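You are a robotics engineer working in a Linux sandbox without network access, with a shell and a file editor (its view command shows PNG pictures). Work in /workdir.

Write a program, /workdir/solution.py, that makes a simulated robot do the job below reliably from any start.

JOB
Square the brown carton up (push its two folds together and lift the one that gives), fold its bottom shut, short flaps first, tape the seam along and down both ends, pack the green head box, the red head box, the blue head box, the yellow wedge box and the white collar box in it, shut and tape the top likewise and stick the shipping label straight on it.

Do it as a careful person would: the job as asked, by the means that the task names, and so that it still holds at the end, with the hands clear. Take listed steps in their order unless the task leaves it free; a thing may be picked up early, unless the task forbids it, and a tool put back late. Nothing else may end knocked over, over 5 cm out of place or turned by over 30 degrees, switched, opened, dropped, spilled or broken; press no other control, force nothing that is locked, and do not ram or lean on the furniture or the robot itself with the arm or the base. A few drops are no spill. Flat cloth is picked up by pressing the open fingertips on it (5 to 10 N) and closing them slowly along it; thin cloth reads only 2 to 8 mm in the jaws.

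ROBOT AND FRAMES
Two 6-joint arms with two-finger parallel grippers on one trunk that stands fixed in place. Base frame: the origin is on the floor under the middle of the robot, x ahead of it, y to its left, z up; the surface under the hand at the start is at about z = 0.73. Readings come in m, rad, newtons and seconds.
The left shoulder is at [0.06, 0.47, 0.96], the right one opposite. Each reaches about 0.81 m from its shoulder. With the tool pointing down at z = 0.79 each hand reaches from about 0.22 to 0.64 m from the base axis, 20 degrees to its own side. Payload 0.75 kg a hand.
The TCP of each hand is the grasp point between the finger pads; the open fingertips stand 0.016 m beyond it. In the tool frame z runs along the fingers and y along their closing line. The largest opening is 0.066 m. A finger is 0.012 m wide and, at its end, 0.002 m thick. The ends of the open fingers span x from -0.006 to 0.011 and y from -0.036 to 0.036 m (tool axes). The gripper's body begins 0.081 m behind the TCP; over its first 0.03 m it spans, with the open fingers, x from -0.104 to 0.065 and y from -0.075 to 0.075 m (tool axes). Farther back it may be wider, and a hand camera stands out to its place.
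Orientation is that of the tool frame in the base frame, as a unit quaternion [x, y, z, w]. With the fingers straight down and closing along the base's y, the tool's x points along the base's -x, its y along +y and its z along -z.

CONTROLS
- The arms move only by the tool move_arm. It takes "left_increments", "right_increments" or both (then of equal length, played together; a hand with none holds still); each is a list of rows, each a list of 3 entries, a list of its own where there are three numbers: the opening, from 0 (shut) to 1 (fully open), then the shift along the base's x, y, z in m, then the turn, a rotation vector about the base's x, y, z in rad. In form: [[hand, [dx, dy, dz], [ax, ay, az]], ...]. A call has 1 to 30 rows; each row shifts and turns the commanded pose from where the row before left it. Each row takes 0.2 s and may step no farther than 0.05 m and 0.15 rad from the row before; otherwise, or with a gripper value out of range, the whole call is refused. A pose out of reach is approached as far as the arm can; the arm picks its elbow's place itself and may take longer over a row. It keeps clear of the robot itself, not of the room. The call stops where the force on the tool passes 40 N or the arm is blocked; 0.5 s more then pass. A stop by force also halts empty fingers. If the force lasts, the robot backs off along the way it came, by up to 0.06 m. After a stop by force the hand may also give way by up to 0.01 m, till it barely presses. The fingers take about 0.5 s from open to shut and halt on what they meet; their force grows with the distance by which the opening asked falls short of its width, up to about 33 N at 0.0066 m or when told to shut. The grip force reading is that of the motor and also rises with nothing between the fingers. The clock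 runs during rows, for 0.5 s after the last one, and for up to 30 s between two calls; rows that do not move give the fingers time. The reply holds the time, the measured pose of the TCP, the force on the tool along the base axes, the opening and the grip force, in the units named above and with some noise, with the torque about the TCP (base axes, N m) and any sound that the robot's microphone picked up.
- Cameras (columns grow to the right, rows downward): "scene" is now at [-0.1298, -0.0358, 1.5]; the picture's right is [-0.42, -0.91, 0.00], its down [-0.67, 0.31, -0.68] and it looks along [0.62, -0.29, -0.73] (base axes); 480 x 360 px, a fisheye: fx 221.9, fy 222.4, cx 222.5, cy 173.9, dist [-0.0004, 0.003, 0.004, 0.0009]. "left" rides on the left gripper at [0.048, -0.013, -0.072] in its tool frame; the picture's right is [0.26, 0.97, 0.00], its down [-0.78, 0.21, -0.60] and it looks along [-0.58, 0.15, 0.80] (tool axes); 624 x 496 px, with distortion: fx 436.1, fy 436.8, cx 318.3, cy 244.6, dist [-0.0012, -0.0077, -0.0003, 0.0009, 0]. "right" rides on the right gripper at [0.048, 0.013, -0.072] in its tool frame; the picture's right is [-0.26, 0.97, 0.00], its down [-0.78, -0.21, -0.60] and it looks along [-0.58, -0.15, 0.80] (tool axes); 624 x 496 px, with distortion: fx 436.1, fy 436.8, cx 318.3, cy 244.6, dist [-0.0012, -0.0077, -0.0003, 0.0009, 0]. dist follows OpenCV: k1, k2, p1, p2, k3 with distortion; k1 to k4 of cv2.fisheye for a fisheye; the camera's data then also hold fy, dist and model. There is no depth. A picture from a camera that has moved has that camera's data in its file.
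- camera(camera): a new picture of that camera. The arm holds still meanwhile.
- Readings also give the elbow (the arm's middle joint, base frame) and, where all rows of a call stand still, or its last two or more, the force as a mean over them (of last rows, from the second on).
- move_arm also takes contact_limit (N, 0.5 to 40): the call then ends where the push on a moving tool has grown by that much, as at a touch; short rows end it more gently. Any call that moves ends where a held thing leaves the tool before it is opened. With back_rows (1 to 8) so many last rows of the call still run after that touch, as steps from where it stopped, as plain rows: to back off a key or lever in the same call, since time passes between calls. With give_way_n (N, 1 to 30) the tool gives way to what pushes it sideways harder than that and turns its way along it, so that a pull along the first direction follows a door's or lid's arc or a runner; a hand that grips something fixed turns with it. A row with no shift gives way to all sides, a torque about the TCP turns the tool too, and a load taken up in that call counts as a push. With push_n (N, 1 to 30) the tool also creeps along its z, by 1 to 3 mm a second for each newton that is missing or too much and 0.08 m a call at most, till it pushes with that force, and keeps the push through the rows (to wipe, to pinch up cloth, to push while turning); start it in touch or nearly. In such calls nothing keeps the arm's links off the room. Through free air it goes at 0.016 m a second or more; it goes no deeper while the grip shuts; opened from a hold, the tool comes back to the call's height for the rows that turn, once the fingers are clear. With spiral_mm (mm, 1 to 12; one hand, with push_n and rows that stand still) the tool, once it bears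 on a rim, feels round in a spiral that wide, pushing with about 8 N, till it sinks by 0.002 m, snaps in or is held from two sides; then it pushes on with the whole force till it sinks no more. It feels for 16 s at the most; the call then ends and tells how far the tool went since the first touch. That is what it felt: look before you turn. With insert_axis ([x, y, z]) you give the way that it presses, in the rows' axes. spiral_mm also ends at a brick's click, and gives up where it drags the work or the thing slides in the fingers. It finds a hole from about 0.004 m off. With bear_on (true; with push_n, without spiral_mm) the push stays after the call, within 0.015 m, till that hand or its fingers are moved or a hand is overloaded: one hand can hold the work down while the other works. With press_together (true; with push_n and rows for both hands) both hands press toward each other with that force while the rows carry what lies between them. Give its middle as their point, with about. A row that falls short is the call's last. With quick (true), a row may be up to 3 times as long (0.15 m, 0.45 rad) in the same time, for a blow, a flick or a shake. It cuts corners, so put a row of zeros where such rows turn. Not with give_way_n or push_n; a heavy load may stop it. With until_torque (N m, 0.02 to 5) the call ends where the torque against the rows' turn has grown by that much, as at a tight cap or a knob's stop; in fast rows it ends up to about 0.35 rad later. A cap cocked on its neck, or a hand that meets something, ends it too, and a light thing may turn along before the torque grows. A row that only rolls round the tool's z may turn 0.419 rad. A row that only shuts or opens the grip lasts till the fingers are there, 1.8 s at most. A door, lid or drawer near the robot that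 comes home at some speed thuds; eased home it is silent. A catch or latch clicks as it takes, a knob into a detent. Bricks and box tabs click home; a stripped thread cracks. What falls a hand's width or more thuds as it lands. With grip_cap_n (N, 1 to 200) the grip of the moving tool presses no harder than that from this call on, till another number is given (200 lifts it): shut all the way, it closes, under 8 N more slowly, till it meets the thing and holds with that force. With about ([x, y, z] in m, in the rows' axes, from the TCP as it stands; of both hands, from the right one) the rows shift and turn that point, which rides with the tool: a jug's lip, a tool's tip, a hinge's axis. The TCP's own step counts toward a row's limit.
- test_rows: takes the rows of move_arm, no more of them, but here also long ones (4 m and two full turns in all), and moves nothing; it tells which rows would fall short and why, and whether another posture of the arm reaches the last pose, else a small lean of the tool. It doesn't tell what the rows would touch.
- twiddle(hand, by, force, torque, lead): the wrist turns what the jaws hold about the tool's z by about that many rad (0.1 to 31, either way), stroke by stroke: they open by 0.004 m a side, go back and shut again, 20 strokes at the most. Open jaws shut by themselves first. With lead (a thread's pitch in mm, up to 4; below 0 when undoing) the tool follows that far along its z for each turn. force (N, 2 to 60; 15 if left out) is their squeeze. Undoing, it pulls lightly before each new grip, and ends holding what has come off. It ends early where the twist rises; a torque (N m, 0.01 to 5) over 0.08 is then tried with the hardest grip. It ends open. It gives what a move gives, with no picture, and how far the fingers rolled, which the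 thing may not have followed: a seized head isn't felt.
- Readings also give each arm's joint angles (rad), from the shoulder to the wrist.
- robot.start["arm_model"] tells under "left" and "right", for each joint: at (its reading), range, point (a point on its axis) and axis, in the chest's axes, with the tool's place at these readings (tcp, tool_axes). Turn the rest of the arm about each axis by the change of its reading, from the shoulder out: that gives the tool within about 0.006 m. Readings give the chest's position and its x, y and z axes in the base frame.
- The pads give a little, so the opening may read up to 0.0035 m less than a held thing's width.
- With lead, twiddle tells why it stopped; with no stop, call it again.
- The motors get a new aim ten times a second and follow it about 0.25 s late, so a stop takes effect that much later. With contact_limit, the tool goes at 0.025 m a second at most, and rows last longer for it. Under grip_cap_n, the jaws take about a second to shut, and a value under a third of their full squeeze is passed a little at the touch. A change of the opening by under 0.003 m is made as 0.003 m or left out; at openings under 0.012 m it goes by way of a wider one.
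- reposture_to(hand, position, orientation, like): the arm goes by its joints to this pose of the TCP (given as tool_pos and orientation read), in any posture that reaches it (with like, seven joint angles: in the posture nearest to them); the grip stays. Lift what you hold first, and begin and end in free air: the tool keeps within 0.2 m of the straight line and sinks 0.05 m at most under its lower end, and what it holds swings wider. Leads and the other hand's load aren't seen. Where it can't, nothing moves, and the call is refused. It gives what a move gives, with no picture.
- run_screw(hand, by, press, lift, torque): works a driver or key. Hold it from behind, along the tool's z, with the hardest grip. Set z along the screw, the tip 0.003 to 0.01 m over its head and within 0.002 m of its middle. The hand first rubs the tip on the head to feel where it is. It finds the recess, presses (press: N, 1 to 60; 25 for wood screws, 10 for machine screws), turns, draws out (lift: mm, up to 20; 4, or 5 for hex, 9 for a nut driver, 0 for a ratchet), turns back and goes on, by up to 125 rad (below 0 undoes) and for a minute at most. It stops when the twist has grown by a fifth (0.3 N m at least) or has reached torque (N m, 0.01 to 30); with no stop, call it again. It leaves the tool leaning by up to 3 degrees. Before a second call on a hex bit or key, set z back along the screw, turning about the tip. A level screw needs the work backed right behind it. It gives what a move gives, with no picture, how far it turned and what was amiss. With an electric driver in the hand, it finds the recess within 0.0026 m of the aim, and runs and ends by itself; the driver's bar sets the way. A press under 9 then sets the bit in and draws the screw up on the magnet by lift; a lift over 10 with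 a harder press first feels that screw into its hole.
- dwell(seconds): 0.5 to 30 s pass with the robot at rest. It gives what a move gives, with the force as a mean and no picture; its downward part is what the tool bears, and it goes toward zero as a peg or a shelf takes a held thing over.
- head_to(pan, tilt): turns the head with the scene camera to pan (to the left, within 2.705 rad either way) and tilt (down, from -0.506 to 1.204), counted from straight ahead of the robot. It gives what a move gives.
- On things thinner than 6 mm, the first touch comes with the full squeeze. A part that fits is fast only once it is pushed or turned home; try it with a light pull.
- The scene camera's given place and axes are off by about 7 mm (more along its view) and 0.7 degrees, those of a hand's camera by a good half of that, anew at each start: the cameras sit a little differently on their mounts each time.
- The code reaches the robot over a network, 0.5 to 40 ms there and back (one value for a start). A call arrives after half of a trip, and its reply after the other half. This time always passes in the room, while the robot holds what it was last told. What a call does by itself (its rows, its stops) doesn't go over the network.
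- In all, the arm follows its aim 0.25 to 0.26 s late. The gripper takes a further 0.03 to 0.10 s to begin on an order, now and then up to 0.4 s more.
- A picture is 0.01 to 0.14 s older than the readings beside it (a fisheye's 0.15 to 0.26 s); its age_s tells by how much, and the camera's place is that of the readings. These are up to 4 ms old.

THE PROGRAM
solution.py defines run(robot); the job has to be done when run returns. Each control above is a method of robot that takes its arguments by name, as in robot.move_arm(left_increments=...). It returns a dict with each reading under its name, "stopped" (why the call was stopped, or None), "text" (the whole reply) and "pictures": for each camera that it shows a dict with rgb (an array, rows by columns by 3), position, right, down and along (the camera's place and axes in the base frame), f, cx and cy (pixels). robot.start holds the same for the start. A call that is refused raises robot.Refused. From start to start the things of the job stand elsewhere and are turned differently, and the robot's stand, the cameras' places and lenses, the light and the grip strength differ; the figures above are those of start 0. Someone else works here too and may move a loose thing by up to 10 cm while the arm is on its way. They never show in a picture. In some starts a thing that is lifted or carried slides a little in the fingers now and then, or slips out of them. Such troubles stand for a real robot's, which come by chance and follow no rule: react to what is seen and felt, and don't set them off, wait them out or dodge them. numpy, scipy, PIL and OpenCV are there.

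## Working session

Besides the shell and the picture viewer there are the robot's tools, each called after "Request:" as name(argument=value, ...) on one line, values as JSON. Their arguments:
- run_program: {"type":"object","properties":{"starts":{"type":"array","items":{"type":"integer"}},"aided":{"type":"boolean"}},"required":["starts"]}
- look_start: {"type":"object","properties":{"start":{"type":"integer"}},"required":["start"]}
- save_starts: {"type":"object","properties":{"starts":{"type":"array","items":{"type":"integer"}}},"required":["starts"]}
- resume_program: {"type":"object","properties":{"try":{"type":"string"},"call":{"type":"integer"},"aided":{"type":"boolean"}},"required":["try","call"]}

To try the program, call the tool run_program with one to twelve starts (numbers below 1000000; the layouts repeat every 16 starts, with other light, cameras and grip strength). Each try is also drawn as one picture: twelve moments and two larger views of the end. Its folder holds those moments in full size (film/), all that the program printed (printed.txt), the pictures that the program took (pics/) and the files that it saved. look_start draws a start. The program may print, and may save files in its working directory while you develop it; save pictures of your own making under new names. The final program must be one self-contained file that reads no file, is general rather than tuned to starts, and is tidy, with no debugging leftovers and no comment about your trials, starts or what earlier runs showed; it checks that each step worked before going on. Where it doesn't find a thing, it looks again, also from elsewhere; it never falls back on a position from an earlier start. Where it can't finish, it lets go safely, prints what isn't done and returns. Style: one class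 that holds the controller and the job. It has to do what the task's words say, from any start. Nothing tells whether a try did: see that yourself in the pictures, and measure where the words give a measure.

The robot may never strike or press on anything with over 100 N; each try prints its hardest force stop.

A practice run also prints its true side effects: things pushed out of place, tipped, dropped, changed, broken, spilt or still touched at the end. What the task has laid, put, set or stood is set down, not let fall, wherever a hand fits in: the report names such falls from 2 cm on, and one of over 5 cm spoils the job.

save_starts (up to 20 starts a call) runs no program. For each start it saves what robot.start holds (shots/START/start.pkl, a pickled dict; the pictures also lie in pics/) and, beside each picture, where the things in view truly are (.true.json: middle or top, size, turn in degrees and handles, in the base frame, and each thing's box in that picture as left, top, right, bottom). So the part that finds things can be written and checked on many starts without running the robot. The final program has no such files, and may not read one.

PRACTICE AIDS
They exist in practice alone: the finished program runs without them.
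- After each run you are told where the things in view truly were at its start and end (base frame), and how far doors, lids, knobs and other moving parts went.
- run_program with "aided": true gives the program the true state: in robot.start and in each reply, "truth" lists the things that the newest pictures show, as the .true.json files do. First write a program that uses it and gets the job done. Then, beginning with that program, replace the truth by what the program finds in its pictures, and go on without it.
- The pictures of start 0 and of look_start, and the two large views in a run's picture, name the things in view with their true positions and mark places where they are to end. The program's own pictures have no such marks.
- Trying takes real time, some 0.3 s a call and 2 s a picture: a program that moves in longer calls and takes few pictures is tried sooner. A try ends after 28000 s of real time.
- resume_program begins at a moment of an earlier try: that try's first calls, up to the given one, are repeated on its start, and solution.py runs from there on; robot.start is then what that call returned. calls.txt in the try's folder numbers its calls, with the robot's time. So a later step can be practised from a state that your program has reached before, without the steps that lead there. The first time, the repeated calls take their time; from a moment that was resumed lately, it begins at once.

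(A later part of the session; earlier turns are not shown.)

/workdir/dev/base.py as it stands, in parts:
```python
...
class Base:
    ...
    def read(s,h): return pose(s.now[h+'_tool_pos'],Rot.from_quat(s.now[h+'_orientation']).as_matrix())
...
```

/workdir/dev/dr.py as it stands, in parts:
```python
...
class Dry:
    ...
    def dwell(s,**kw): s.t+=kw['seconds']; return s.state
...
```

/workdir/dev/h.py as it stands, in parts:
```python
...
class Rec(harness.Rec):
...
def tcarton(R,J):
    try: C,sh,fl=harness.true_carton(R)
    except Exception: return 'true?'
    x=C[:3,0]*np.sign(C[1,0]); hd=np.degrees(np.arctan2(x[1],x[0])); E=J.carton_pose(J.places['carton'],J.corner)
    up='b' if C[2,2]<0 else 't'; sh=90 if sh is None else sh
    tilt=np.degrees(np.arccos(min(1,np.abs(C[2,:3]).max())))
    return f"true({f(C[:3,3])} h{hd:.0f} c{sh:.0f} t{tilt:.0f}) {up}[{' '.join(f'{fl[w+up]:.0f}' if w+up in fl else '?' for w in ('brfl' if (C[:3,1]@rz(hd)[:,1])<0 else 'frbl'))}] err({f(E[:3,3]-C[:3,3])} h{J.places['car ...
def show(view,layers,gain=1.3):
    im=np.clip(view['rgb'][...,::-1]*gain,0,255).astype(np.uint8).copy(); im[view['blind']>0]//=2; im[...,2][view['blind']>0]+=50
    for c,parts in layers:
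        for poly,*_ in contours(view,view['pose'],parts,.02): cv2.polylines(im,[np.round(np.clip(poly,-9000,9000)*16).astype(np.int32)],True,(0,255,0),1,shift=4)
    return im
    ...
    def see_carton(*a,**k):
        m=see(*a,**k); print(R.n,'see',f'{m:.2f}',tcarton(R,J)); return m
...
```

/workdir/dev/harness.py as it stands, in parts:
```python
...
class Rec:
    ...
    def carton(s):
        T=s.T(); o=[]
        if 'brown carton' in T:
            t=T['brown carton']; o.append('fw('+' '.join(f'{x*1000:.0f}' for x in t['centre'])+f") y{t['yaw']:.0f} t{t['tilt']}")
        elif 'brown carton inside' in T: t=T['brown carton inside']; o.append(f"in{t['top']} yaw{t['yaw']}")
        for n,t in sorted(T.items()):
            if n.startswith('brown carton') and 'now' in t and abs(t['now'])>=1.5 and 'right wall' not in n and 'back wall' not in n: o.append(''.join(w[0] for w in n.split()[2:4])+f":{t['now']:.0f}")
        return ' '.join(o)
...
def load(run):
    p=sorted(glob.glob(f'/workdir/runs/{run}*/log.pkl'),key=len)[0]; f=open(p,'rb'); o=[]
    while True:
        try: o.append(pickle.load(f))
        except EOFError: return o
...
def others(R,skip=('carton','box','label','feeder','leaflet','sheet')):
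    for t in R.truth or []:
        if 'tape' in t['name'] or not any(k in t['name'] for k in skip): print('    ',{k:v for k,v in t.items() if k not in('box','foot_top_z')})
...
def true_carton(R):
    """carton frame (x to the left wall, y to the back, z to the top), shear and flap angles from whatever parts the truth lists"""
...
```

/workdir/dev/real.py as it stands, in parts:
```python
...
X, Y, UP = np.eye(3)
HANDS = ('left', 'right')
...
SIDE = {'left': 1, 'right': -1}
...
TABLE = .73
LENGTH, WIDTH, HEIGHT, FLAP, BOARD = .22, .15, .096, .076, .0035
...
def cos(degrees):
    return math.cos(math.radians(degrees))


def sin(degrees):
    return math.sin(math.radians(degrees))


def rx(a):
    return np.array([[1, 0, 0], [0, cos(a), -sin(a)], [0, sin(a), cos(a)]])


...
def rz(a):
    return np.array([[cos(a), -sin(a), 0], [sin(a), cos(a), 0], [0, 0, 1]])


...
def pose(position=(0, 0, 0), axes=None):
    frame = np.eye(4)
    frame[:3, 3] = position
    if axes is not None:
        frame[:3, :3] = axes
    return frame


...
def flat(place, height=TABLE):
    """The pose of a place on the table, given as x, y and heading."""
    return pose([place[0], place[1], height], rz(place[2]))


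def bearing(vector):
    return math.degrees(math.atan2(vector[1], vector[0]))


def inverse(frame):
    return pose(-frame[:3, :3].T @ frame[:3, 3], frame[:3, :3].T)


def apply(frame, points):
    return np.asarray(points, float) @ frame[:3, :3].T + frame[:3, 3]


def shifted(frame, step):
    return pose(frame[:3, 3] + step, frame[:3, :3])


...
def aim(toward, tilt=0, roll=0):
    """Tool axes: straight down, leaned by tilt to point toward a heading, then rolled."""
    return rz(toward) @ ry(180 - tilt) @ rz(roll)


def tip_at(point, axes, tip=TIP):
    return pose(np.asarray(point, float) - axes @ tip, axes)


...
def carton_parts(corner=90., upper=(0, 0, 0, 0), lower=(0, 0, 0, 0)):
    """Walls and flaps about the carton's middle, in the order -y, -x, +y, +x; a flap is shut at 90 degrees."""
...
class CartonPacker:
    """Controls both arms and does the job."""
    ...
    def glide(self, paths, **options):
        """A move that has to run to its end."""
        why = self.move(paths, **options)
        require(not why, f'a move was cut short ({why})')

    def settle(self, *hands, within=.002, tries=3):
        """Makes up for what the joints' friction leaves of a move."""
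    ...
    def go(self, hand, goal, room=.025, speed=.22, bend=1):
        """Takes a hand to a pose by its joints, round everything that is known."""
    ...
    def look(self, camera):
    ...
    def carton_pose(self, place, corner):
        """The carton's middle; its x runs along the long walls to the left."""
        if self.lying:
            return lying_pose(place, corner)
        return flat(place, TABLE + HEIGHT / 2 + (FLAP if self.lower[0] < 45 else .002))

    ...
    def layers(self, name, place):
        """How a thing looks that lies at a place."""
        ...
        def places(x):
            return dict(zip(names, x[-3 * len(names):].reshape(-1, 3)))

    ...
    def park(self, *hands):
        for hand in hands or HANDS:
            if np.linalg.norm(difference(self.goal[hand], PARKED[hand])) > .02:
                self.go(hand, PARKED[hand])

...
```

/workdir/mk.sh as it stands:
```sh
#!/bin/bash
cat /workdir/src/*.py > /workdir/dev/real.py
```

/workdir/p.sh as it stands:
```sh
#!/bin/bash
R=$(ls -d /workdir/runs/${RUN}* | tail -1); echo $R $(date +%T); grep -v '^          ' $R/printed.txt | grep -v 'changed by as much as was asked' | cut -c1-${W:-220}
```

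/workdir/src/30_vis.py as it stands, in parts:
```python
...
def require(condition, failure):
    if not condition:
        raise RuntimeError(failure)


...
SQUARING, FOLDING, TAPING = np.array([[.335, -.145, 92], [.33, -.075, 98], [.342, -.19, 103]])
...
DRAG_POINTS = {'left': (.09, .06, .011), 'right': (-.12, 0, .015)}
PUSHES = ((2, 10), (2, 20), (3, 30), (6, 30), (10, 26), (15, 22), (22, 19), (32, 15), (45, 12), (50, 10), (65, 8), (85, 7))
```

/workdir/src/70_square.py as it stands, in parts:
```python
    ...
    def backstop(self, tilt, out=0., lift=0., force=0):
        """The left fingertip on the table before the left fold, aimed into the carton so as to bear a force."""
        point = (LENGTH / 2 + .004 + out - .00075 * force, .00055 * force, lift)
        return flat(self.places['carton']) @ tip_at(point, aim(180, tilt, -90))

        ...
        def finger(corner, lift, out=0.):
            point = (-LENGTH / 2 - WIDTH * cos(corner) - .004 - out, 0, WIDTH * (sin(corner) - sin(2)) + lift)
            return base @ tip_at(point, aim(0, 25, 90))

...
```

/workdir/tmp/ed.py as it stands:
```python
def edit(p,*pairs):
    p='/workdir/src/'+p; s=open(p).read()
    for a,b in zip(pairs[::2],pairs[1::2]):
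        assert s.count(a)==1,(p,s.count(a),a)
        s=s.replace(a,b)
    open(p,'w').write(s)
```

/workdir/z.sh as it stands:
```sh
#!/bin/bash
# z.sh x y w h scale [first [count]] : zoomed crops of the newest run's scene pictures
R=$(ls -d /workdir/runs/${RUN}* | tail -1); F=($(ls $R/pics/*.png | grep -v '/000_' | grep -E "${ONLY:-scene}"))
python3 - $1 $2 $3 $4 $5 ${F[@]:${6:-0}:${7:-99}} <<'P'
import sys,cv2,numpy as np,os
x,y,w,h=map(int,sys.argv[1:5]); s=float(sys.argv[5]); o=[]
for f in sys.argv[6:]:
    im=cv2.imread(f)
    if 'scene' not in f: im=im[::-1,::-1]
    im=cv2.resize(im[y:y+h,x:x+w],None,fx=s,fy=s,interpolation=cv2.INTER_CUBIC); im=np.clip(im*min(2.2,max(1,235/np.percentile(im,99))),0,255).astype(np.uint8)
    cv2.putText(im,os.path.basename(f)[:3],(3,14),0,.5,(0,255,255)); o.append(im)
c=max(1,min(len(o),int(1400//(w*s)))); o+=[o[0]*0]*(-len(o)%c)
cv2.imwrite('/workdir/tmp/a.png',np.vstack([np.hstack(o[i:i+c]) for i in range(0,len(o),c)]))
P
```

View /workdir/tmp/a.png

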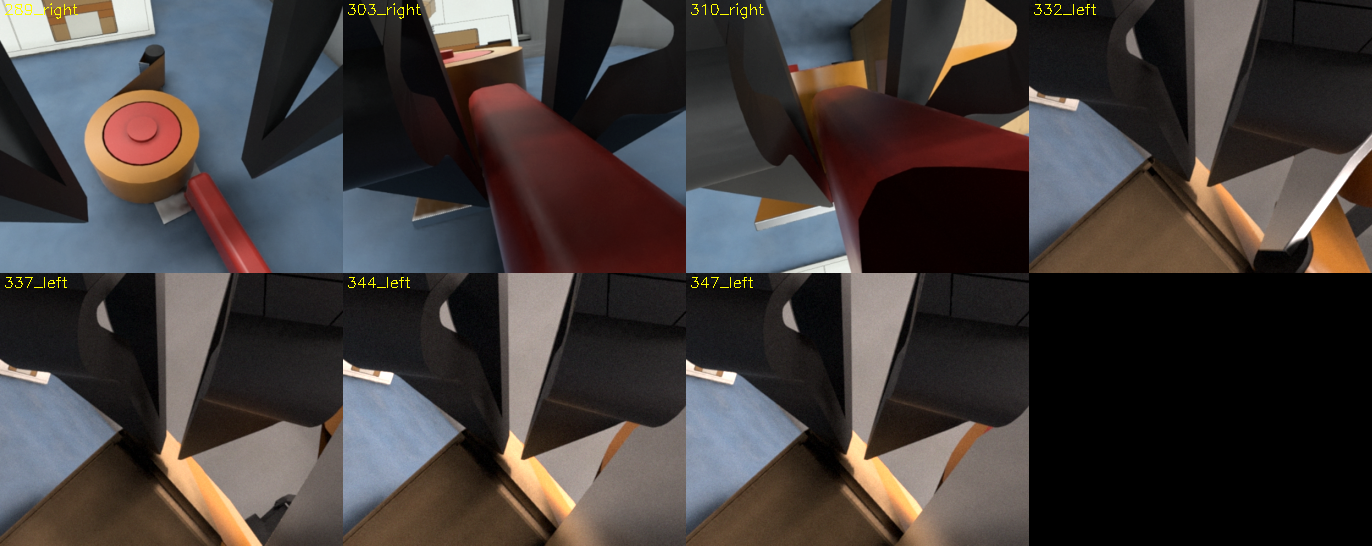

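```bash
cd /workdir; cat > src/75_flaps.py <<'E'

    # Moving the squared carton.

    def carry(self, to, turn=0, roll=30, depth=.068):
        """Takes the carton between two fingertips, turns it about the line between them and sets it down."""
        place = self.places['carton']
        start = pose(self.rim()[:3, 3] - UP * depth, rz(place[2]))
        corners = apply(inverse(start) @ self.carton_pose(place, self.corner),
                        np.vstack(carton_parts(self.corner, self.upper, self.lower)))

        def hands(frame, angle, out=0.):
            return {hand: frame @ tip_at(X * s * (LENGTH / 2 + .0045 + out), aim(90 + 90 * s, 82, -s * (roll + angle)))
                    for hand, s in SIDE.items()}

        def squeeze(frame):
            return {hand: frame[:3, 0] * -10 * s for hand, s in SIDE.items()}

        for hand, beside in hands(shifted(start, UP * .02), 0, .03).items():
            self.grip[hand] = 0.
            self.go(hand, beside)
        self.glide(hands(start, 0, .008), speed=.1)
        self.settle(*HANDS)
        self.glide(hands(start, 0), speed=.03, push=squeeze(start), wait=1)
        REP('squeezed')
        paths, pushes = [], []
        for share in np.linspace(0, 1, 19):
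            lowest = (corners @ rx(turn * share)[2]).min()
            end = flat(place + share * (to - place), TABLE - lowest + (.025 if share < 1 else -.004))
            paths.append(hands(end, turn * share))
            pushes.append(squeeze(end))
        self.glide({hand: [step[hand] for step in paths] for hand in HANDS}, speed=.08, turn=.4,
                   push={hand: [step[hand] for step in pushes] for hand in HANDS})
        REP('down')
        self.glide(hands(end, turn, .03), speed=.05)
        self.glide(hands(shifted(end, UP * .06), turn, .04))
        self.places['carton'], self.lying = to.copy(), False
        if turn:
            self.corner, self.upper, self.lower = 180 - self.corner, self.lower[[2, 1, 0, 3]], self.upper[[2, 1, 0, 3]]
        require(self.see_carton() > .8, 'the carton did not come to stand')

    def nudge(self, to):
        """Pushes the upright carton along the table by an end wall."""
        hand = 'left' if to[1] < self.places['carton'][1] else 'right'

        def behind(place, out=0.):
            return flat(place) @ tip_at((SIDE[hand] * (LENGTH / 2 + BOARD + out), 0, .058), aim(90 + 90 * SIDE[hand], 60))

        self.grip[hand] = 1.
        self.go(hand, behind(self.places['carton'], .025))
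        self.glide({hand: [behind(self.places['carton']), behind(to), behind(to, .03)]}, speed=.05)
        self.places['carton'] = to.copy()
        require(self.see_carton() > .8, 'the carton is not where it was pushed')

    # The flaps. The left hand works on the left short flap and the near long one, the right hand on the others.

    def short_flap(self, hand, angle):
        """The pose of a fingertip on the outside of a short flap, and its force."""
        s, rim = SIDE[hand], self.rim()
        point = (s * (LENGTH / 2 + .002 - .03 * sin(angle) + .004 * cos(angle)), .01 * (hand == 'left'),
                 .03 * cos(angle) + .003 * sin(angle) - .004)
        force = rim[:3, :3] @ (-s * cos(angle), 0, -sin(angle)) * max(angle, 0) / 14
        return rim @ tip_at(point, aim(90 + 90 * s, np.interp(angle, (0, 90, 130), (35, 20, 0)), -90 * s)), force

    def long_flap(self, hand, angle, rest=0):
        s, rim = SIDE[hand], self.rim()
        point = (0, s * (WIDTH / 2 - .048 * sin(angle) + .006 * cos(angle) + .00045 * max(0, 30 - angle)),
                 .048 * cos(angle) + .003 * sin(angle))
        force = rim[:3, :3] @ (0, -s * cos(angle), -sin(angle)) * np.interp(angle, (rest, 90), (0, 9))
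        return rim @ tip_at(point, aim(90 + 90 * s, 45)), force

    def inside_flap(self, hand, angle):
        """The same for a fingertip that bends a long flap outward by an angle."""
        s, rim = SIDE[hand], self.rim()
        point = (0, s * (WIDTH / 2 + .002 + .047 * sin(angle) - .006 * cos(angle)), .047 * cos(angle) + .003 * sin(angle))
        force = rim[:3, :3] @ (0, s * cos(angle), -sin(angle)) * max(angle + 12, 0) / 12
        return rim @ tip_at(point, aim(90 + 90 * s, 32)), force

    def reach_flaps(self, finger, angles):
        for hand, angle in angles.items():
            self.grip[hand] = 0.
            self.go(hand, shifted(finger(hand, angle)[0], UP * .06), room=.015)
        self.glide({hand: finger(hand, angle)[0] for hand, angle in angles.items()}, speed=.1)
        self.settle(*angles, within=.003, tries=2)

    def bend(self, finger, angles, settle=True):
        """Takes fingertips through lists of flap angles."""
        steps = {hand: [finger(hand, angle) for angle in course] for hand, course in angles.items()}
        self.glide({hand: [frame for frame, _ in course] for hand, course in steps.items()}, speed=.06,
                   push={hand: [force for _, force in course] for hand, course in steps.items()})
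        if settle:
            self.settle(*angles, within=.005, tries=2)
        REP(str({h: round(a[-1]) for h, a in angles.items()}))

    def lift_off(self, *hands):
        self.glide({hand: shifted(self.goal[hand], UP * .06) for hand in hands}, speed=.1)

    def rest(self, seconds):
        self.reply = self.robot.dwell(seconds=seconds)

    def shut_flaps(self, packed):
        """Creases the short flaps so far that they stay down, then the long ones over them.

        In the packed carton the left short flap has no room for that, and is held till a long flap lies over it.
        """
        ends = {'left': 97 if packed else 150, 'right': 150}
        self.reach_flaps(self.short_flap, dict.fromkeys(HANDS, -20))
        for begin, end in ((0, .3), (.3, .65), (.65, 1)):
            self.bend(self.short_flap, {hand: np.linspace(begin, end, 5) * ends[hand] for hand in HANDS})
        self.rest(20)
        self.upper[[1, 3]] = 95
        rests = {'left': self.upper[2], 'right': self.upper[0]}

        def long_flap(hand, angle):
            return self.long_flap(hand, angle, rests[hand])

        for hands in (['right'], ['left']) if packed else (HANDS,):
            self.bend(self.short_flap, {hand: np.linspace(ends[hand], 85, 6) for hand in hands}, settle=False)
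            self.lift_off(*hands)
            self.see_carton(doubt=.008)
            self.reach_flaps(long_flap, {hand: rests[hand] - 15 for hand in hands})
            for course in (-15, 0, 15), (25, 35), (45, 52):
                self.bend(long_flap, {hand: np.interp(course, (-15, 15, 90), (rests[hand] - 15, 15, 90)) for hand in hands})
            for hand in hands:
                self.upper[1 + SIDE[hand]] = 53
        for course in (62, 72), (81, 90):
            self.bend(long_flap, dict.fromkeys(HANDS, course))
        self.rest(10)
        self.bend(self.long_flap, dict.fromkeys(HANDS, (70, 45)), settle=False)
        self.glide({hand: [shifted(self.goal[hand], UP * .05 + self.rim()[:3, 0] * s * out) for out in (0, .1)]
                    for hand, s in SIDE.items()}, speed=.1)
        self.see_carton(doubt=.012)

    def splay(self):
        """Bends the long flaps outward, out of the way of the hand that packs."""
        self.reach_flaps(self.inside_flap, dict.fromkeys(HANDS, -18))
        for course in (0, 15), (25, 35), (45, 55), (65, 75):
            self.bend(self.inside_flap, dict.fromkeys(HANDS, course))
        self.rest(12)
        self.bend(self.inside_flap, dict.fromkeys(HANDS, (55, 25, 5)), settle=False)
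        self.lift_off(*HANDS)
        self.upper[[0, 2]] = -45
        self.park()
        self.see_carton(doubt=.012, flaps=(15, 0, 15, 0))
E
cd tmp; python3 - <<'E'
from ed import edit
edit('../src/30_vis.py',"PUSHES = ((2, 10), (2, 20), (3, 30), (6, 30), (10, 26)","PUSHES = ((2, 10), (2, 20), (3, 28), (6, 28), (10, 26)")
edit('../src/70_square.py',"(LENGTH / 2 + .004 + out - .00075 * force, .00055 * force, lift)","(LENGTH / 2 + .004 + out - .00075 * force, .00055 * force, lift + .0001 * force)")
E
cd ..; cat tmp/ed.py; cat > dev/x.py <<'E'
from h import *
def run(robot):
    R,J,mark,rep=begin(robot,'063_start1',172)
    J.carry(FOLDING,90,30,HEIGHT/2); mark('stands')
    J.shut_flaps(False); mark('shut')
    J.carry(TAPING); mark('at taping')
E
./mk.sh; python3 dev/dr.py
```

```text
def edit(p,*pairs):
    p='/workdir/src/'+p; s=open(p).read()
    for a,b in zip(pairs[::2],pairs[1::2]):
        assert s.count(a)==1,(p,s.count(a),a)
        s=s.replace(a,b)
    open(p,'w').write(s)
dry ok 90.4
```

Request:
resume_program(try="063_start1", call=172, aided=true)

```text
start 1: the program ran to its end; ended at 374 s after 55 calls; force stops 2, the hardest at 40 N; side effects: none; picture: runs/064_start1/film.png
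truly, at the start (base frame, m): brown carton middle [0.399, -0.112, 0.732], turned -81.0 degrees; green head box middle [0.565, 0.11, 0.745], turned -137.0 degrees; brown carton inside top [0.357, -0.118, 0.808], turned -81.0 degrees; red head box middle [0.257, 0.096, 0.746], turned 177.0 degrees; blue head box middle [0.283, 0.256, 0.747], turned -116.0 degrees; yellow wedge box middle [0.432, 0.091, 0.745], turned -81.0 degrees; white collar box middle [0.49, 0.265, 0.744], turned -105.0 degrees; shipping label middle [0.575, -0.041, 0.805], turned -110.0 degrees; brown carton back wall middle [0.423, -0.26, 0.741], turned to 178.0 degrees (shut 90.0, open 0.0); brown carton back bottom flap middle [0.338, -0.273, 0.741], turned to 0.0 degrees (shut 90.0, open 0.0); brown carton front bottom flap middle [0.314, -0.125, 0.732], turned to 0.0 degrees (shut 90.0, open 0.0); brown carton left wall middle [0.393, -0.077, 0.738], turned to 2.0 degrees (shut 90.0, open 0.0); brown carton left bottom flap middle [0.312, -0.09, 0.738], turned to 0.0 degrees (shut 90.0, open 0.0); brown carton back top flap middle [0.508, -0.246, 0.741], turned to 0.0 degrees (shut 90.0, open 0.0); brown carton front top flap middle [0.484, -0.098, 0.732], turned to 0.0 degrees (shut 90.0, open 0.0); brown carton left top flap middle [0.475, -0.064, 0.738], turned to 0.0 degrees (shut 90.0, open 0.0)
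truly, at the end (base frame, m): brown carton middle [0.224, -0.174, 0.854], turned -116.0 degrees; green head box middle [0.551, 0.11, 0.745], turned 150.0 degrees; red head box middle [0.349, 0.185, 0.746], turned -150.0 degrees; blue head box middle [0.283, 0.256, 0.747], turned -116.0 degrees; yellow wedge box middle [0.448, 0.16, 0.745], turned -120.0 degrees; white collar box middle [0.49, 0.265, 0.744], turned -105.0 degrees; shipping label middle [0.575, -0.041, 0.805], turned -110.0 degrees; brown carton left wall middle [0.344, -0.107, 0.854], turned to 90.8 degrees (shut 90.0, open 0.0); brown carton left bottom flap middle [0.327, -0.141, 0.894], turned to 96.3 degrees (shut 90.0, open 0.0); brown carton back wall middle [0.363, -0.24, 0.854], turned to 89.2 degrees (shut 90.0, open 0.0); brown carton back bottom flap middle [0.353, -0.235, 0.939], turned to 16.6 degrees (shut 90.0, open 0.0); brown carton right bottom flap middle [0.26, -0.273, 0.894], turned to 96.4 degrees (shut 90.0, open 0.0); brown carton left top flap middle [0.344, -0.107, 0.772], turned to 0.0 degrees (shut 90.0, open 0.0); brown carton back top flap middle [0.363, -0.24, 0.768], turned to -0.5 degrees (shut 90.0, open 0.0); brown carton front bottom flap middle [0.245, -0.184, 0.933], turned to 37.3 degrees (shut 90.0, open 0.0); red tape gun middle [0.395, -0.509, 0.759], turned 2.0 degrees
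truly, parts that move: brown carton back wall turns from 90 (shut) to 0 (open) degrees: 178 at the start, 45 to 178 on the way, 89.2 at the end; brown carton back bottom flap turns from 90 (shut) to 0 (open) degrees: 0 at the start, 0 to 43.4 on the way, 16.6 at the end; brown carton front bottom flap turns from 90 (shut) to 0 (open) degrees: 0 at the start, 0 to 72.7 on the way, 37.3 at the end; brown carton left wall turns from 90 (shut) to 0 (open) degrees: 2 at the start, 2 to 135.1 on the way, 90.8 at the end; brown carton left bottom flap turns from 90 (shut) to 0 (open) degrees: 0 at the start, 0 to 159.1 on the way, 96.3 at the end; brown carton back top flap turns from 90 (shut) to 0 (open) degrees: 0 at the start, -2.5 to 7.7 on the way, -0.5 at the end; brown carton front top flap turns from 90 (shut) to 0 (open) degrees: 0 at the start, 0 to 6.3 on the way, 1.1 at the end; brown carton left top flap turns from 90 (shut) to 0 (open) degrees: 0 at the start, 0 to 0 on the way, 0 at the end
 90, 'right': 90} L(295 -79 908) e(-5 -3 3) F(-9 10 14) w0 R(362 -70 910) e(8 -2 5) F(8 2 16) w0 | true(285 -74 854 h91 c88 t0) b[38 97 38 97] err(42 2 0 h7) est c90 [53 95 53 95]
216 {'left': 45, 'right': 45} L(297 -76 936) e(15 2 -2) F(-0 0 -2) w0 R(355 -64 927) e(-16 2 -10) F(-4 -3 -0) w0 | true(281 -63 864 h89 c88 t6) b[22 97 38 97] err(46 -8 -10 h10) est c90 [53 95 53 95]
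218 see 0.87 true(334 -94 854 h68 c87 t0) b[17 97 37 97] err(16 22 -0 h34) est c89 [53 95 53 95]
== shut @218 t=357.9 real=150
223 squeezed L(323 31 841) e(-4 -9 7) F(-2 3 2) w0 R(360 -169 835) e(-12 15 0) F(-2 -2 2) w0 | true(309 -94 854 h60 c92 t0) b[17 96 37 96] err(41 22 -0 h41) est c89 [53 95 53 95]
224 down L(313 -87 843) e(-3 -8 13) F(-1 4 3) w0 R(356 -286 830) e(-11 16 -1) F(-3 0 3) w0 | true(294 -207 854 h64 c91 t0) b[17 96 37 96] err(56 135 -0 h38) est c89 [53 95 53 95]
227 see 0.88 true(294 -207 854 h64 c91 t0) b[17 96 37 96] err(29 -4 -0 h24) est c92 [53 95 53 95]
== at taping @227 t=374.3 real=173
                                                                                                                                                                                                                                                                                                                                                                                                                                                                                                                                                                                                                                                                                                                                                                                                                                                                                                                                                                                                                                                                                                                                                                                                                                                                                                                                                                                                                                                                                                                                                            .
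```

```bash
cd /workdir; ./p.sh; ./z.sh 60 60 260 220 1.6
```

```text
/workdir/runs/064_start1 14:57:05
178 squeezed L(337 -18 810) e(-2 -3 2) F(-4 15 4) w0 R(339 -245 807) e(1 -0 -1) F(-1 -13 2) w0 | true(340 -131 808 h90 c84 t0) b[0 0 1 0] err(-1 0 0 h-1) est c90 [0 0 -0 0]
179 down L(315 36 857) e(1 -3 6) F(-4 14 6) w0 R(347 -188 855) e(1 0 5) F(-1 -14 10) w0 | true(328 -76 854 h99 c85 t0) b[0 0 1 0] err(12 -54 -45 h-10) est c90 [0 0 -0 0]
182 see 0.91 true(327 -76 854 h99 c85 t0) b[0 0 1 0] err(5 1 -0 h-0) est c94 [0 0 -0 0]
== stands @182 t=284.8 real=28
188 {'left': 45, 'right': 45} L(310 18 919) e(3 2 -2) F(-3 11 3) w0 R(348 -169 920) e(1 -2 -1) F(-1 -12 1) w0 | true(327 -71 854 h99 c90 t0) b[0 33 1 46] err(5 -4 -0 h-0) est c94 [0 0 -0 0]
190 {'left': 98, 'right': 98} L(310 5 895) e(1 1 -2) F(0 2 3) w0 R(341 -153 896) e(-3 3 -1) F(-0 -4 6) w0 | true(324 -72 854 h99 c91 t0) b[0 99 1 100] err(7 -3 0 h-0) est c94 [0 0 -0 0]
191 {'left': 150, 'right': 150} L(307 19 872) e(0 3 -2) F(2 -7 5) w0 R(343 -167 872) e(-4 1 -1) F(1 8 8) w0 | true(324 -72 854 h99 c91 t0) b[0 159 1 154] err(8 -3 0 h-0) est c94 [0 0 -0 0]
193 {'left': 85, 'right': 85} L(302 2 895) e(-6 -3 -9) F(2 -5 0) w0 R(331 -147 896) e(-13 10 -8) F(3 3 -0) w0 | true(321 -72 854 h100 c90 t0) b[0 98 1 99] err(11 -3 -0 h-1) est c94 [0 95 -0 95]
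195 see 0.95 true(321 -72 854 h100 c90 t0) b[0 97 1 97] err(6 1 -0 h-1) est c90 [0 95 -0 95]
202 {'left': 15, 'right': 15} L(251 -84 949) e(-2 -1 -0) F(-7 6 2) w0 R(403 -64 948) e(2 -3 -1) F(4 -3 -3) w0 | true(323 -75 854 h91 c92 t0) b[13 97 16 97] err(4 3 -0 h8) est c90 [0 95 -0 95]
205 {'left': 35, 'right': 35} L(270 -81 941) e(-5 -2 -2) F(-5 -6 3) w0 R(383 -65 944) e(4 -1 0) F(12 3 1) w0 | true(322 -75 854 h89 c91 t0) b[28 97 35 97] err(5 3 -0 h9) est c90 [0 95 -0 95]
208 {'left': 52, 'right': 52} L(290 -76 935) e(3 2 2) F(-0 -2 0) w0 R(362 -64 934) e(-6 2 -0) F(2 -1 6) w0 | true(303 -74 854 h91 c90 t0) b[39 97 66 97] err(24 2 0 h7) est c90 [0 95 -0 95]
211 {'left': 72, 'right': 72} L(297 -76 916) e(1 1 -3) F(-1 1 -1) w0 R(353 -66 917) e(-4 1 -2) F(-2 -2 1) w0 | true(273 -74 854 h91 c88 t0) b[24 97 38 97] err(54 2 -0 h7) est c90 [53 95 53 95]
214 {'left': 90, 'right': 90} L(295 -79 908) e(-5 -3 3) F(-9 10 14) w0 R(362 -70 910) e(8 -2 5) F(8 2 16) w0 | true(285 -74 854 h91 c88 t0) b[38 97 38 97] err(42 2 0 h7) est c90 [53 95 53 95]
216 {'left': 45, 'right': 45} L(297 -76 936) e(15 2 -2) F(-0 0 -2) w0 R(355 -64 927) e(-16 2 -10) F(-4 -3 -0) w0 | true(281 -63 864 h89 c88 t6) b[22 97 38 97] err(46 -8 -10 h10) est c90 [53 95 53 95]
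218 see 0.87 true(334 -94 854 h68 c87 t0) b[17 97 37 97] err(16 22 -0 h34) est c89 [53 95 53 95]
== shut @218 t=357.9 real=150
223 squeezed L(323 31 841) e(-4 -9 7) F(-2 3 2) w0 R(360 -169 835) e(-12 15 0) F(-2 -2 2) w0 | true(309 -94 854 h60 c92 t0) b[17 96 37 96] err(41 22 -0 h41) est c89 [53 95 53 95]
224 down L(313 -87 843) e(-3 -8 13) F(-1 4 3) w0 R(356 -286 830) e(-11 16 -1) F(-3 0 3) w0 | true(294 -207 854 h64 c91 t0) b[17 96 37 96] err(56 135 -0 h38) est c89 [53 95 53 95]
227 see 0.88 true(294 -207 854 h64 c91 t0) b[17 96 37 96] err(29 -4 -0 h24) est c92 [53 95 53 95]
== at taping @227 t=374.3 real=173
```

View /workdir/tmp/a.png

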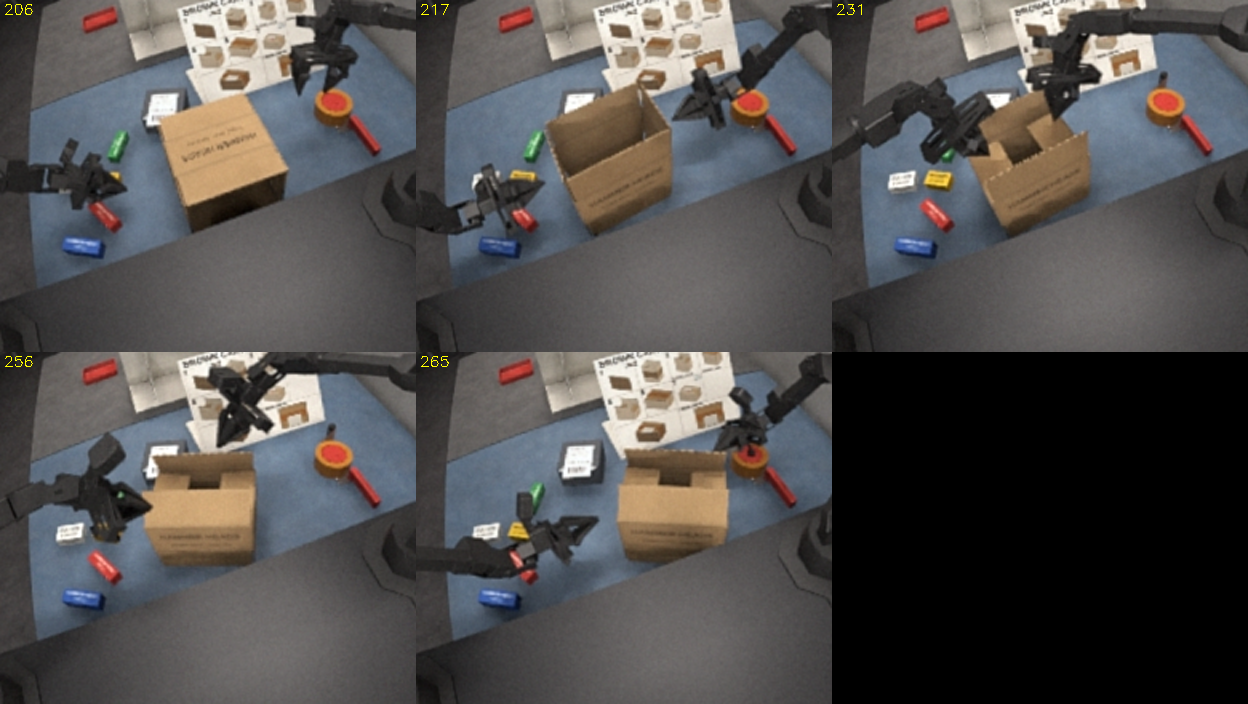

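```bash
cd /workdir; cat > tmp/ov.py <<'E'
import sys; sys.path.insert(0,'/workdir/dev')
from h import *
class Fake:
    def __init__(s,r): s.start=r; s.pic=None
    def camera(s,camera): return s.pic
def at(run,state,n):
    """job with the state saved at call `state`, and the view of call n"""
    L={c[0]:c for c in load(run)}
    F=Fake(pickle.load(open('/workdir/shots/0/start.pkl','rb'))); J=CartonPacker(F)
    r,k=state if isinstance(state,tuple) else (run,state)
    J.__dict__.update(pickle.load(open(sorted(glob.glob(f'/workdir/runs/{r}*/state_{k}.pkl'),key=len)[0],'rb')))
    F.pic=L[n][3]; prev=[m for m in L if m<n and 'left_tool_pos' in L[m][3]]
    if prev: J.reply=L[max(prev)][3]
    class T:
        truth=L[n][3].get('truth')
        def T(s): return {t['name']:t for t in s.truth or []}
    R=T(); R.J=J
    return J,R,J.look(L[n][2]['camera'])
E
cat > tmp/t1.py <<'E'
from ov import *
ims=[]
for n in (182,195):
    J,R,v=at('064',182,n)
    if n==195: J.upper[[1,3]]=97
    print(J.see_carton(),tcarton(R,J))
    ims.append(show(v,J.layers('carton',J.places['carton']))[180:520,260:640])
    C,sh,fl=harness.true_carton(R); x=C[:3,0]*np.sign(C[1,0]); J.corner=180-sh
    ims.append(show(v,J.layers('carton',np.r_[C[:2,3],bearing(x)]))[180:520,260:640])
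cv2.imwrite('/workdir/tmp/a.png',cv2.resize(np.vstack([np.hstack(ims[:2]),np.hstack(ims[2:])]),None,fx=1.6,fy=1.6))
E
cd tmp; python3 t1.py
```

```text
0.9169685 true(327 -76 854 h99 c85 t0) b[0 0 1 0] err(5 -5 -0 h-0) est c99 [0 0 -0 0]
0.9519549 true(321 -72 854 h100 c90 t0) b[0 97 1 97] err(6 1 -0 h-1) est c90 [0 97 -0 97]
```

View /workdir/tmp/a.png

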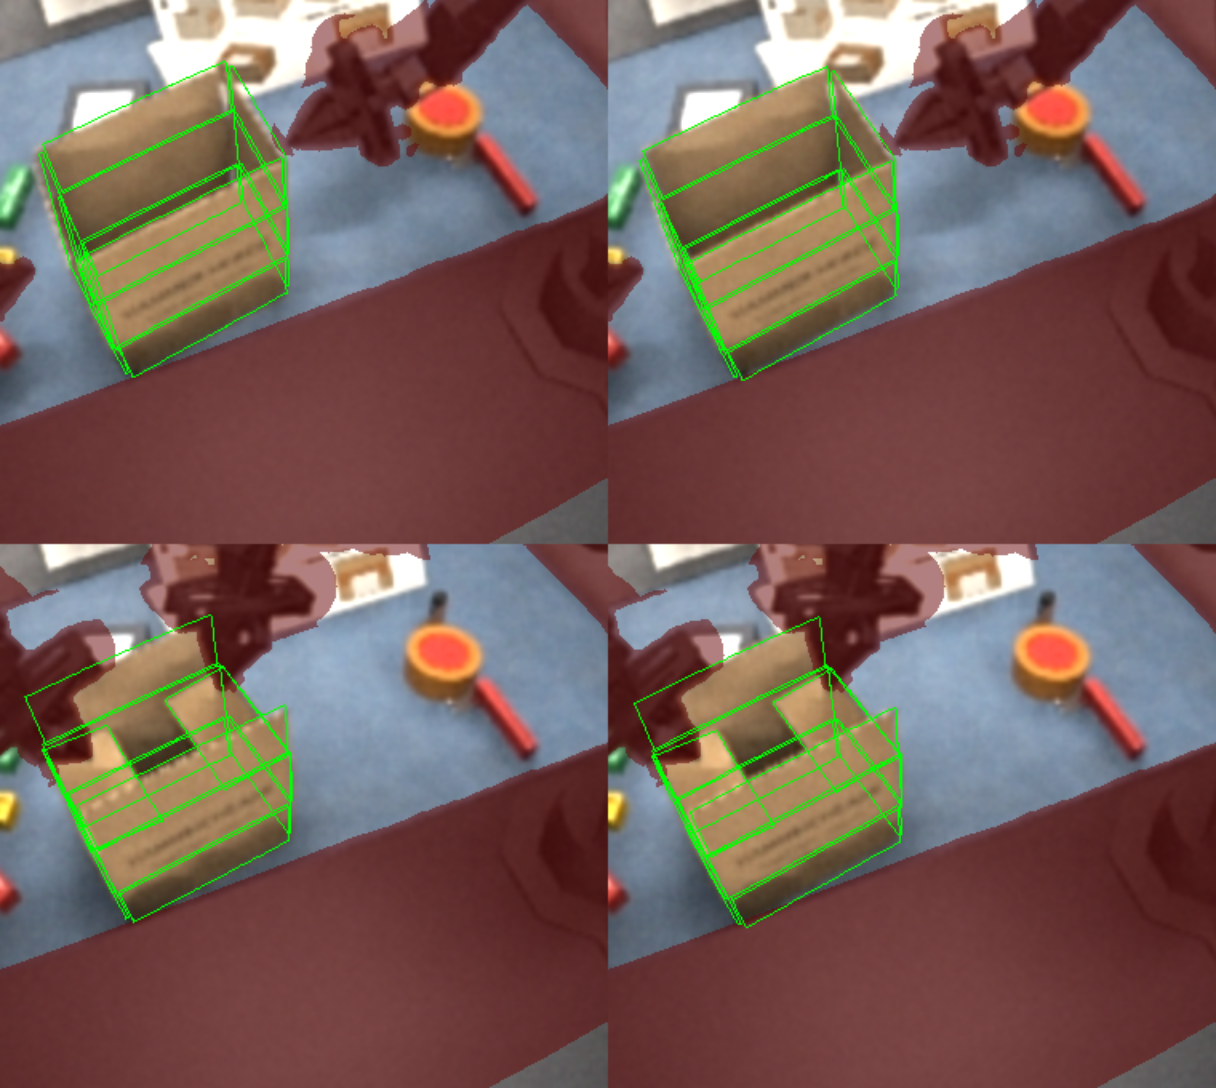

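```bash
cd /workdir; python3 - <<'E'
s=open('src/75_flaps.py').read()
a=s.index("    def shut_flaps"); b=s.index("    def splay")
s=s[:a]+'''    def shut_flaps(self):
        """Folds the flaps in so that they stay down; one hand at a time holds the carton to the table by its flap."""
        self.reach_flaps(self.short_flap, dict.fromkeys(HANDS, -20))
        for course in (0, 15, 30, 45), (60, 75, 90, 100):
            self.bend(self.short_flap, dict.fromkeys(HANDS, course))
        self.bend(self.short_flap, {'right': range(110, 151, 10)})
        self.rest(20)
        self.bend(self.short_flap, {'right': range(140, 79, -15)}, settle=False)
        self.upper[[1, 3]] = 92
        for hand, flap in ('right', 0), ('left', 2):
            self.lift_off(hand)
            self.see_carton(doubt=.008)
            rest = self.upper[flap]
            self.reach_flaps(self.long_flap, {hand: rest - 15})
            for course in np.linspace(rest - 15, 30, 5), (45, 60, 70), (80, 90):
                self.bend(lambda hand, angle: self.long_flap(hand, angle, rest), {hand: course})
            self.upper[flap] = 53
        self.rest(10)
        self.bend(self.long_flap, dict.fromkeys(HANDS, (70, 45)), settle=False)
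        self.glide({hand: [shifted(self.goal[hand], UP * .05 + self.rim()[:3, 0] * s * out) for out in (0, .1)]
                    for hand, s in SIDE.items()}, speed=.1)
        self.see_carton(doubt=.012)

'''+s[b:]
open('src/75_flaps.py','w').write(s)
E
cd tmp; python3 - <<'E'
from ed import edit
edit('75_flaps.py',"""        point = (s * (LENGTH / 2 + .002 - .03 * sin(angle) + .004 * cos(angle)), .01 * (hand == 'left'),
                 .03 * cos(angle) + .003 * sin(angle) - .004)
        force = rim[:3, :3] @ (-s * cos(angle), 0, -sin(angle)) * max(angle, 0) / 14
""","""        radius, across = (.025, .024) if hand == 'left' else (.03, 0)
        point = (s * (LENGTH / 2 + .002 - radius * sin(angle) + .004 * cos(angle)), across,
                 radius * cos(angle) + .003 * sin(angle) - .004)
        force = rim[:3, :3] @ (-s * cos(angle), 0, -sin(angle)) * max(angle, 0) / 470 / radius
""","point = (0, s * (WIDTH / 2 - .048","point = (.02, s * (WIDTH / 2 - .048","np.interp(angle, (rest, 90), (0, 9))","np.interp(angle, (rest, 80, 90), (0, 7, 12))")
edit('30_vis.py',"PUSHES = ((2, 10), (2, 20), (3, 30), (6, 30), (10, 26)","PUSHES = ((2, 10), (2, 20), (3, 28), (6, 28), (10, 26)")
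edit('70_square.py',"(LENGTH / 2 + .004 + out - .00075 * force, .00055 * force, lift)","(LENGTH / 2 + .004 + out - .00075 * force, .00055 * force, lift + .0001 * force)")
E
cd ..; cat > dev/x.py <<'E'
from h import *
def run(robot):
    R,J,mark,rep=begin(robot,'064_start1',182)
    J.shut_flaps(); mark('shut')
    J.carry(TAPING); mark('at taping')
E
./mk.sh; python3 dev/dr.py
```

```text
dry ok 78.8
Traceback (most recent call last):
  File "<stdin>", line 10, in <module>
  File "/workdir/tmp/ed.py", line 4, in edit
    assert s.count(a)==1,(p,s.count(a),a)
           ^^^^^^^^^^^^^
AssertionError: ('/workdir/src/30_vis.py', 0, 'PUSHES = ((2, 10), (2, 20), (3, 30), (6, 30), (10, 26)')
```

Request:
resume_program(try="064_start1", call=182, aided=true)

```text
start 1: the program ran to its end; ended at 334 s after 22 calls; force stops 1, the hardest at 44 N; side effects: order carton left bottom is still touched; order carton back bottom is still touched; picture: runs/065_start1/film.png
truly, at the start (base frame, m): brown carton middle [0.399, -0.112, 0.732], turned -81.0 degrees; green head box middle [0.565, 0.11, 0.745], turned -137.0 degrees; brown carton inside top [0.357, -0.118, 0.808], turned -81.0 degrees; red head box middle [0.257, 0.096, 0.746], turned 177.0 degrees; blue head box middle [0.283, 0.256, 0.747], turned -116.0 degrees; yellow wedge box middle [0.432, 0.091, 0.745], turned -81.0 degrees; white collar box middle [0.49, 0.265, 0.744], turned -105.0 degrees; shipping label middle [0.575, -0.041, 0.805], turned -110.0 degrees; brown carton back wall middle [0.423, -0.26, 0.741], turned to 178.0 degrees (shut 90.0, open 0.0); brown carton back bottom flap middle [0.338, -0.273, 0.741], turned to 0.0 degrees (shut 90.0, open 0.0); brown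 carton front bottom flap middle [0.314, -0.125, 0.732], turned to 0.0 degrees (shut 90.0, open 0.0); brown carton left wall middle [0.393, -0.077, 0.738], turned to 2.0 degrees (shut 90.0, open 0.0); brown carton left bottom flap middle [0.312, -0.09, 0.738], turned to 0.0 degrees (shut 90.0, open 0.0); brown carton back top flap middle [0.508, -0.246, 0.741], turned to 0.0 degrees (shut 90.0, open 0.0); brown carton front top flap middle [0.484, -0.098, 0.732], turned to 0.0 degrees (shut 90.0, open 0.0); brown carton left top flap middle [0.475, -0.064, 0.738], turned to 0.0 degrees (shut 90.0, open 0.0)
truly, at the end (base frame, m): brown carton middle [0.204, -0.071, 0.854], turned -101.0 degrees; green head box middle [0.551, 0.11, 0.745], turned 150.0 degrees; brown carton inside top [0.279, -0.085, 0.896], turned -101.0 degrees; red head box middle [0.349, 0.185, 0.746], turned -150.0 degrees; blue head box middle [0.283, 0.256, 0.747], turned -116.0 degrees; yellow wedge box middle [0.448, 0.16, 0.745], turned -120.0 degrees; white collar box middle [0.49, 0.265, 0.744], turned -105.0 degrees; shipping label middle [0.575, -0.041, 0.805], turned -110.0 degrees; brown carton left bottom flap middle [0.295, -0.01, 0.893], turned to 98.1 degrees (shut 90.0, open 0.0); brown carton back bottom flap middle [0.347, -0.091, 0.939], turned to 14.6 degrees (shut 90.0, open 0.0); brown carton left wall middle [0.301, 0.028, 0.854], turned to 92.4 degrees (shut 90.0, open 0.0); brown carton back wall middle [0.356, -0.093, 0.854], turned to 87.6 degrees (shut 90.0, open 0.0); brown carton front bottom flap middle [0.204, -0.071, 0.94], turned to -0.5 degrees (shut 90.0, open 0.0); brown carton right bottom flap middle [0.265, -0.154, 0.9], turned to 87.5 degrees (shut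 90.0, open 0.0); brown carton left top flap middle [0.301, 0.028, 0.771], turned to 0.0 degrees (shut 90.0, open 0.0); brown carton back top flap middle [0.357, -0.093, 0.768], turned to -1.2 degrees (shut 90.0, open 0.0)
truly, parts that move: brown carton back wall turns from 90 (shut) to 0 (open) degrees: 178 at the start, 87.5 to 178 on the way, 87.6 at the end; brown carton back bottom flap turns from 90 (shut) to 0 (open) degrees: 0 at the start, -0.5 to 16.5 on the way, 14.6 at the end; brown carton front bottom flap turns from 90 (shut) to 0 (open) degrees: 0 at the start, -0.5 to 0.8 on the way, -0.5 at the end; brown carton left wall turns from 90 (shut) to 0 (open) degrees: 2 at the start, 2 to 92.5 on the way, 92.4 at the end; brown carton left bottom flap turns from 90 (shut) to 0 (open) degrees: 0 at the start, 0 to 111.2 on the way, 98.1 at the end; brown carton back top flap turns from 90 (shut) to 0 (open) degrees: 0 at the start, -1.4 to 0.7 on the way, -1.2 at the end; brown carton front top flap turns from 90 (shut) to 0 (open) degrees: 0 at the start, 0 to 3 on the way, 3 at the end; brown carton left top flap turns from 90 (shut) to 0 (open) degrees: 0 at the start, 0 to 0 on the way, 0 at the end
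 w0 R(335 -145 903) e(-10 13 -3) F(3 4 0) w0 | true(326 -79 854 h101 c88 t0) b[-0 88 -0 98] err(6 4 0 h-2) est c94 [0 0 -0 0]
196 see 0.95 true(326 -79 854 h101 c88 t0) b[-0 88 -0 98] err(6 1 -0 h-2) est c91 [0 92 -0 92]
201 {'right': 30} L(288 3 896) e(-7 -4 -0) F(-2 0 6) w0 R(386 -52 942) e(2 -2 -3) F(7 1 -1) w0 | true(299 -83 854 h88 c92 t0) b[7 88 -0 99] err(33 5 -0 h11) est c91 [0 92 -0 92]
202 {'right': 70} L(286 2 896) e(-8 -5 -0) F(-2 -1 4) w0 R(364 -57 921) e(3 -3 -0) F(7 2 6) w0 | true(280 -82 854 h79 c92 t0) b[14 88 -0 98] err(52 4 -0 h19) est c91 [0 92 -0 92]
   [204] stopped: stopped in row 1 (right hand): the force on the tool passed its limit at 44 N (the readings are from after the
FAILED RuntimeError('a move was cut short (stopped in row 1 (right hand): the force on the tool passed its limit at 44 N (the readings are from after the stop); the commanded pose is now the measured one)') ['run:4', 'shut_flaps:1382', 'bend:1358', 'settle:736', 'glide:725', 'require:561']
                                                                                                                                                                                                                                                                                                                                                                                                                                                                                                                                                                                                                                                                                                                                                                                                                                                                                                                                                                                                                                                                                                                                                                                                                                                                                                                                                                                                                                                          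                                                                                                  .
```

```bash
cd /workdir; ./p.sh
```

```text
/workdir/runs/065_start1 15:00:56
188 {'left': 45, 'right': 45} L(295 19 916) e(2 1 -1) F(-3 11 3) w0 R(349 -170 920) e(3 -3 -1) F(-1 -12 2) w0 | true(328 -73 854 h100 c92 t0) b[0 34 1 42] err(4 -2 0 h-1) est c94 [0 0 -0 0]
190 {'left': 100, 'right': 100} L(294 8 894) e(0 1 -2) F(0 2 4) w0 R(342 -153 895) e(-3 3 -1) F(-1 -5 8) w0 | true(325 -73 854 h100 c92 t0) b[-0 101 -0 103] err(7 -2 0 h-1) est c94 [0 0 -0 0]
192 {'right': 150} L(292 5 895) e(-2 -2 -1) F(1 -1 5) w0 R(344 -169 872) e(-2 -1 -1) F(-5 1 0) w0 | true(325 -78 854 h100 c88 t0) b[-0 151 -0 101] err(7 3 -0 h-1) est c94 [0 0 -0 0]
194 {'right': 80} L(292 4 897) e(-2 -3 0) F(2 -1 5) w0 R(335 -145 903) e(-10 13 -3) F(3 4 0) w0 | true(326 -79 854 h101 c88 t0) b[-0 88 -0 98] err(6 4 0 h-2) est c94 [0 0 -0 0]
196 see 0.95 true(326 -79 854 h101 c88 t0) b[-0 88 -0 98] err(6 1 -0 h-2) est c91 [0 92 -0 92]
201 {'right': 30} L(288 3 896) e(-7 -4 -0) F(-2 0 6) w0 R(386 -52 942) e(2 -2 -3) F(7 1 -1) w0 | true(299 -83 854 h88 c92 t0) b[7 88 -0 99] err(33 5 -0 h11) est c91 [0 92 -0 92]
202 {'right': 70} L(286 2 896) e(-8 -5 -0) F(-2 -1 4) w0 R(364 -57 921) e(3 -3 -0) F(7 2 6) w0 | true(280 -82 854 h79 c92 t0) b[14 88 -0 98] err(52 4 -0 h19) est c91 [0 92 -0 92]
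   [204] stopped: stopped in row 1 (right hand): the force on the tool passed its limit at 44 N (the readings are from after the
FAILED RuntimeError('a move was cut short (stopped in row 1 (right hand): the force on the tool passed its limit at 44 N (the readings are from after the stop); the commanded pose is now the measured one)') ['run:4', 'sh
```

```bash
cd /workdir; python3 - <<'E'
s=open('src/75_flaps.py').read()
a=s.index("    def shut_flaps"); b=s.index("    def splay")
s=s[:a]+'''    def start_long_flaps(self, *hands):
        self.lift_off(*hands)
        self.see_carton(doubt=.008)
        outside = {hand: self.upper[1 + SIDE[hand]] - 15 for hand in hands}
        self.reach_flaps(self.long_flap, outside)
        self.bend(self.long_flap, {hand: np.linspace(angle, 20, 5) for hand, angle in outside.items()})

    def shut_flaps(self, packed):
        """Creases the short flaps so far that they stay down, then the long ones over them.

        In the packed carton the left short flap has no room for that, and is held till a long flap lies over it.
        The empty carton is light, so the near long flap props it while the far one is folded.
        """
        free = ['right'] if packed else HANDS
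        self.reach_flaps(self.short_flap, dict.fromkeys(HANDS, -20))
        for course in (0, 15, 30, 45), (60, 75, 90, 100):
            self.bend(self.short_flap, dict.fromkeys(HANDS, course))
        self.bend(self.short_flap, dict.fromkeys(free, range(110, 151, 10)))
        self.rest(20)
        self.bend(self.short_flap, dict.fromkeys(free, range(140, 79, -15)), settle=False)
        self.upper[[1, 3]] = 92
        self.start_long_flaps(*free)
        for hand in 'right', 'left':
            if hand not in free:
                self.start_long_flaps(hand)
            for course in (35, 50), (60, 70), (80, 90):
                self.bend(self.long_flap, {hand: course})
            self.upper[1 + SIDE[hand]] = 53
        self.rest(10)
        self.bend(self.long_flap, dict.fromkeys(HANDS, (70, 45)), settle=False)
        self.glide({hand: [shifted(self.goal[hand], UP * .05 + self.rim()[:3, 0] * s * out) for out in (0, .1)]
                    for hand, s in SIDE.items()}, speed=.1)
        self.see_carton(doubt=.012)

'''+s[b:]
open('src/75_flaps.py','w').write(s)
E
cd tmp; python3 - <<'E'
from ed import edit
edit('75_flaps.py',"""        radius, across = (.025, .024) if hand == 'left' else (.03, 0)
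        point = (s * (LENGTH / 2 + .002 - radius * sin(angle) + .004 * cos(angle)), across,
                 radius * cos(angle) + .003 * sin(angle) - .004)
        force = rim[:3, :3] @ (-s * cos(angle), 0, -sin(angle)) * max(angle, 0) / 470 / radius
""","""        point = (s * (LENGTH / 2 + .002 - .03 * sin(angle) + .004 * cos(angle)), .022,
                 .03 * cos(angle) + .003 * sin(angle) - .004)
        force = rim[:3, :3] @ (-s * cos(angle), 0, -sin(angle)) * max(angle, 0) / 15
""","""    def long_flap(self, hand, angle, rest=0):
        s, rim = SIDE[hand], self.rim()
        point = (.02, s * (WIDTH / 2 - .048 * sin(angle) + .006 * cos(angle) + .00045 * max(0, 30 - angle)),
""","""    def long_flap(self, hand, angle):
        \"\"\"The same for a long flap; while that is steep, its edge meets the side of the finger.\"\"\"
        s, rim = SIDE[hand], self.rim()
        point = (-s * np.interp(angle, (20, 50), (.025, 0)),
                 s * (WIDTH / 2 - .048 * sin(angle) + .006 * cos(angle) + .00045 * max(0, 30 - angle)),
""","np.interp(angle, (rest, 80, 90), (0, 7, 12))","np.interp(angle, (-15, 20, 80, 90), (0, 3.5, 7, 14))")
E
cd ..; cat > dev/x.py <<'E'
from h import *
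def run(robot):
    R,J,mark,rep=begin(robot,'064_start1',182)
    J.shut_flaps(False); mark('shut')
    J.carry(TAPING); mark('at taping')
E
./mk.sh; python3 dev/dr.py
```

```text
dry ok 77.89999999999999
```

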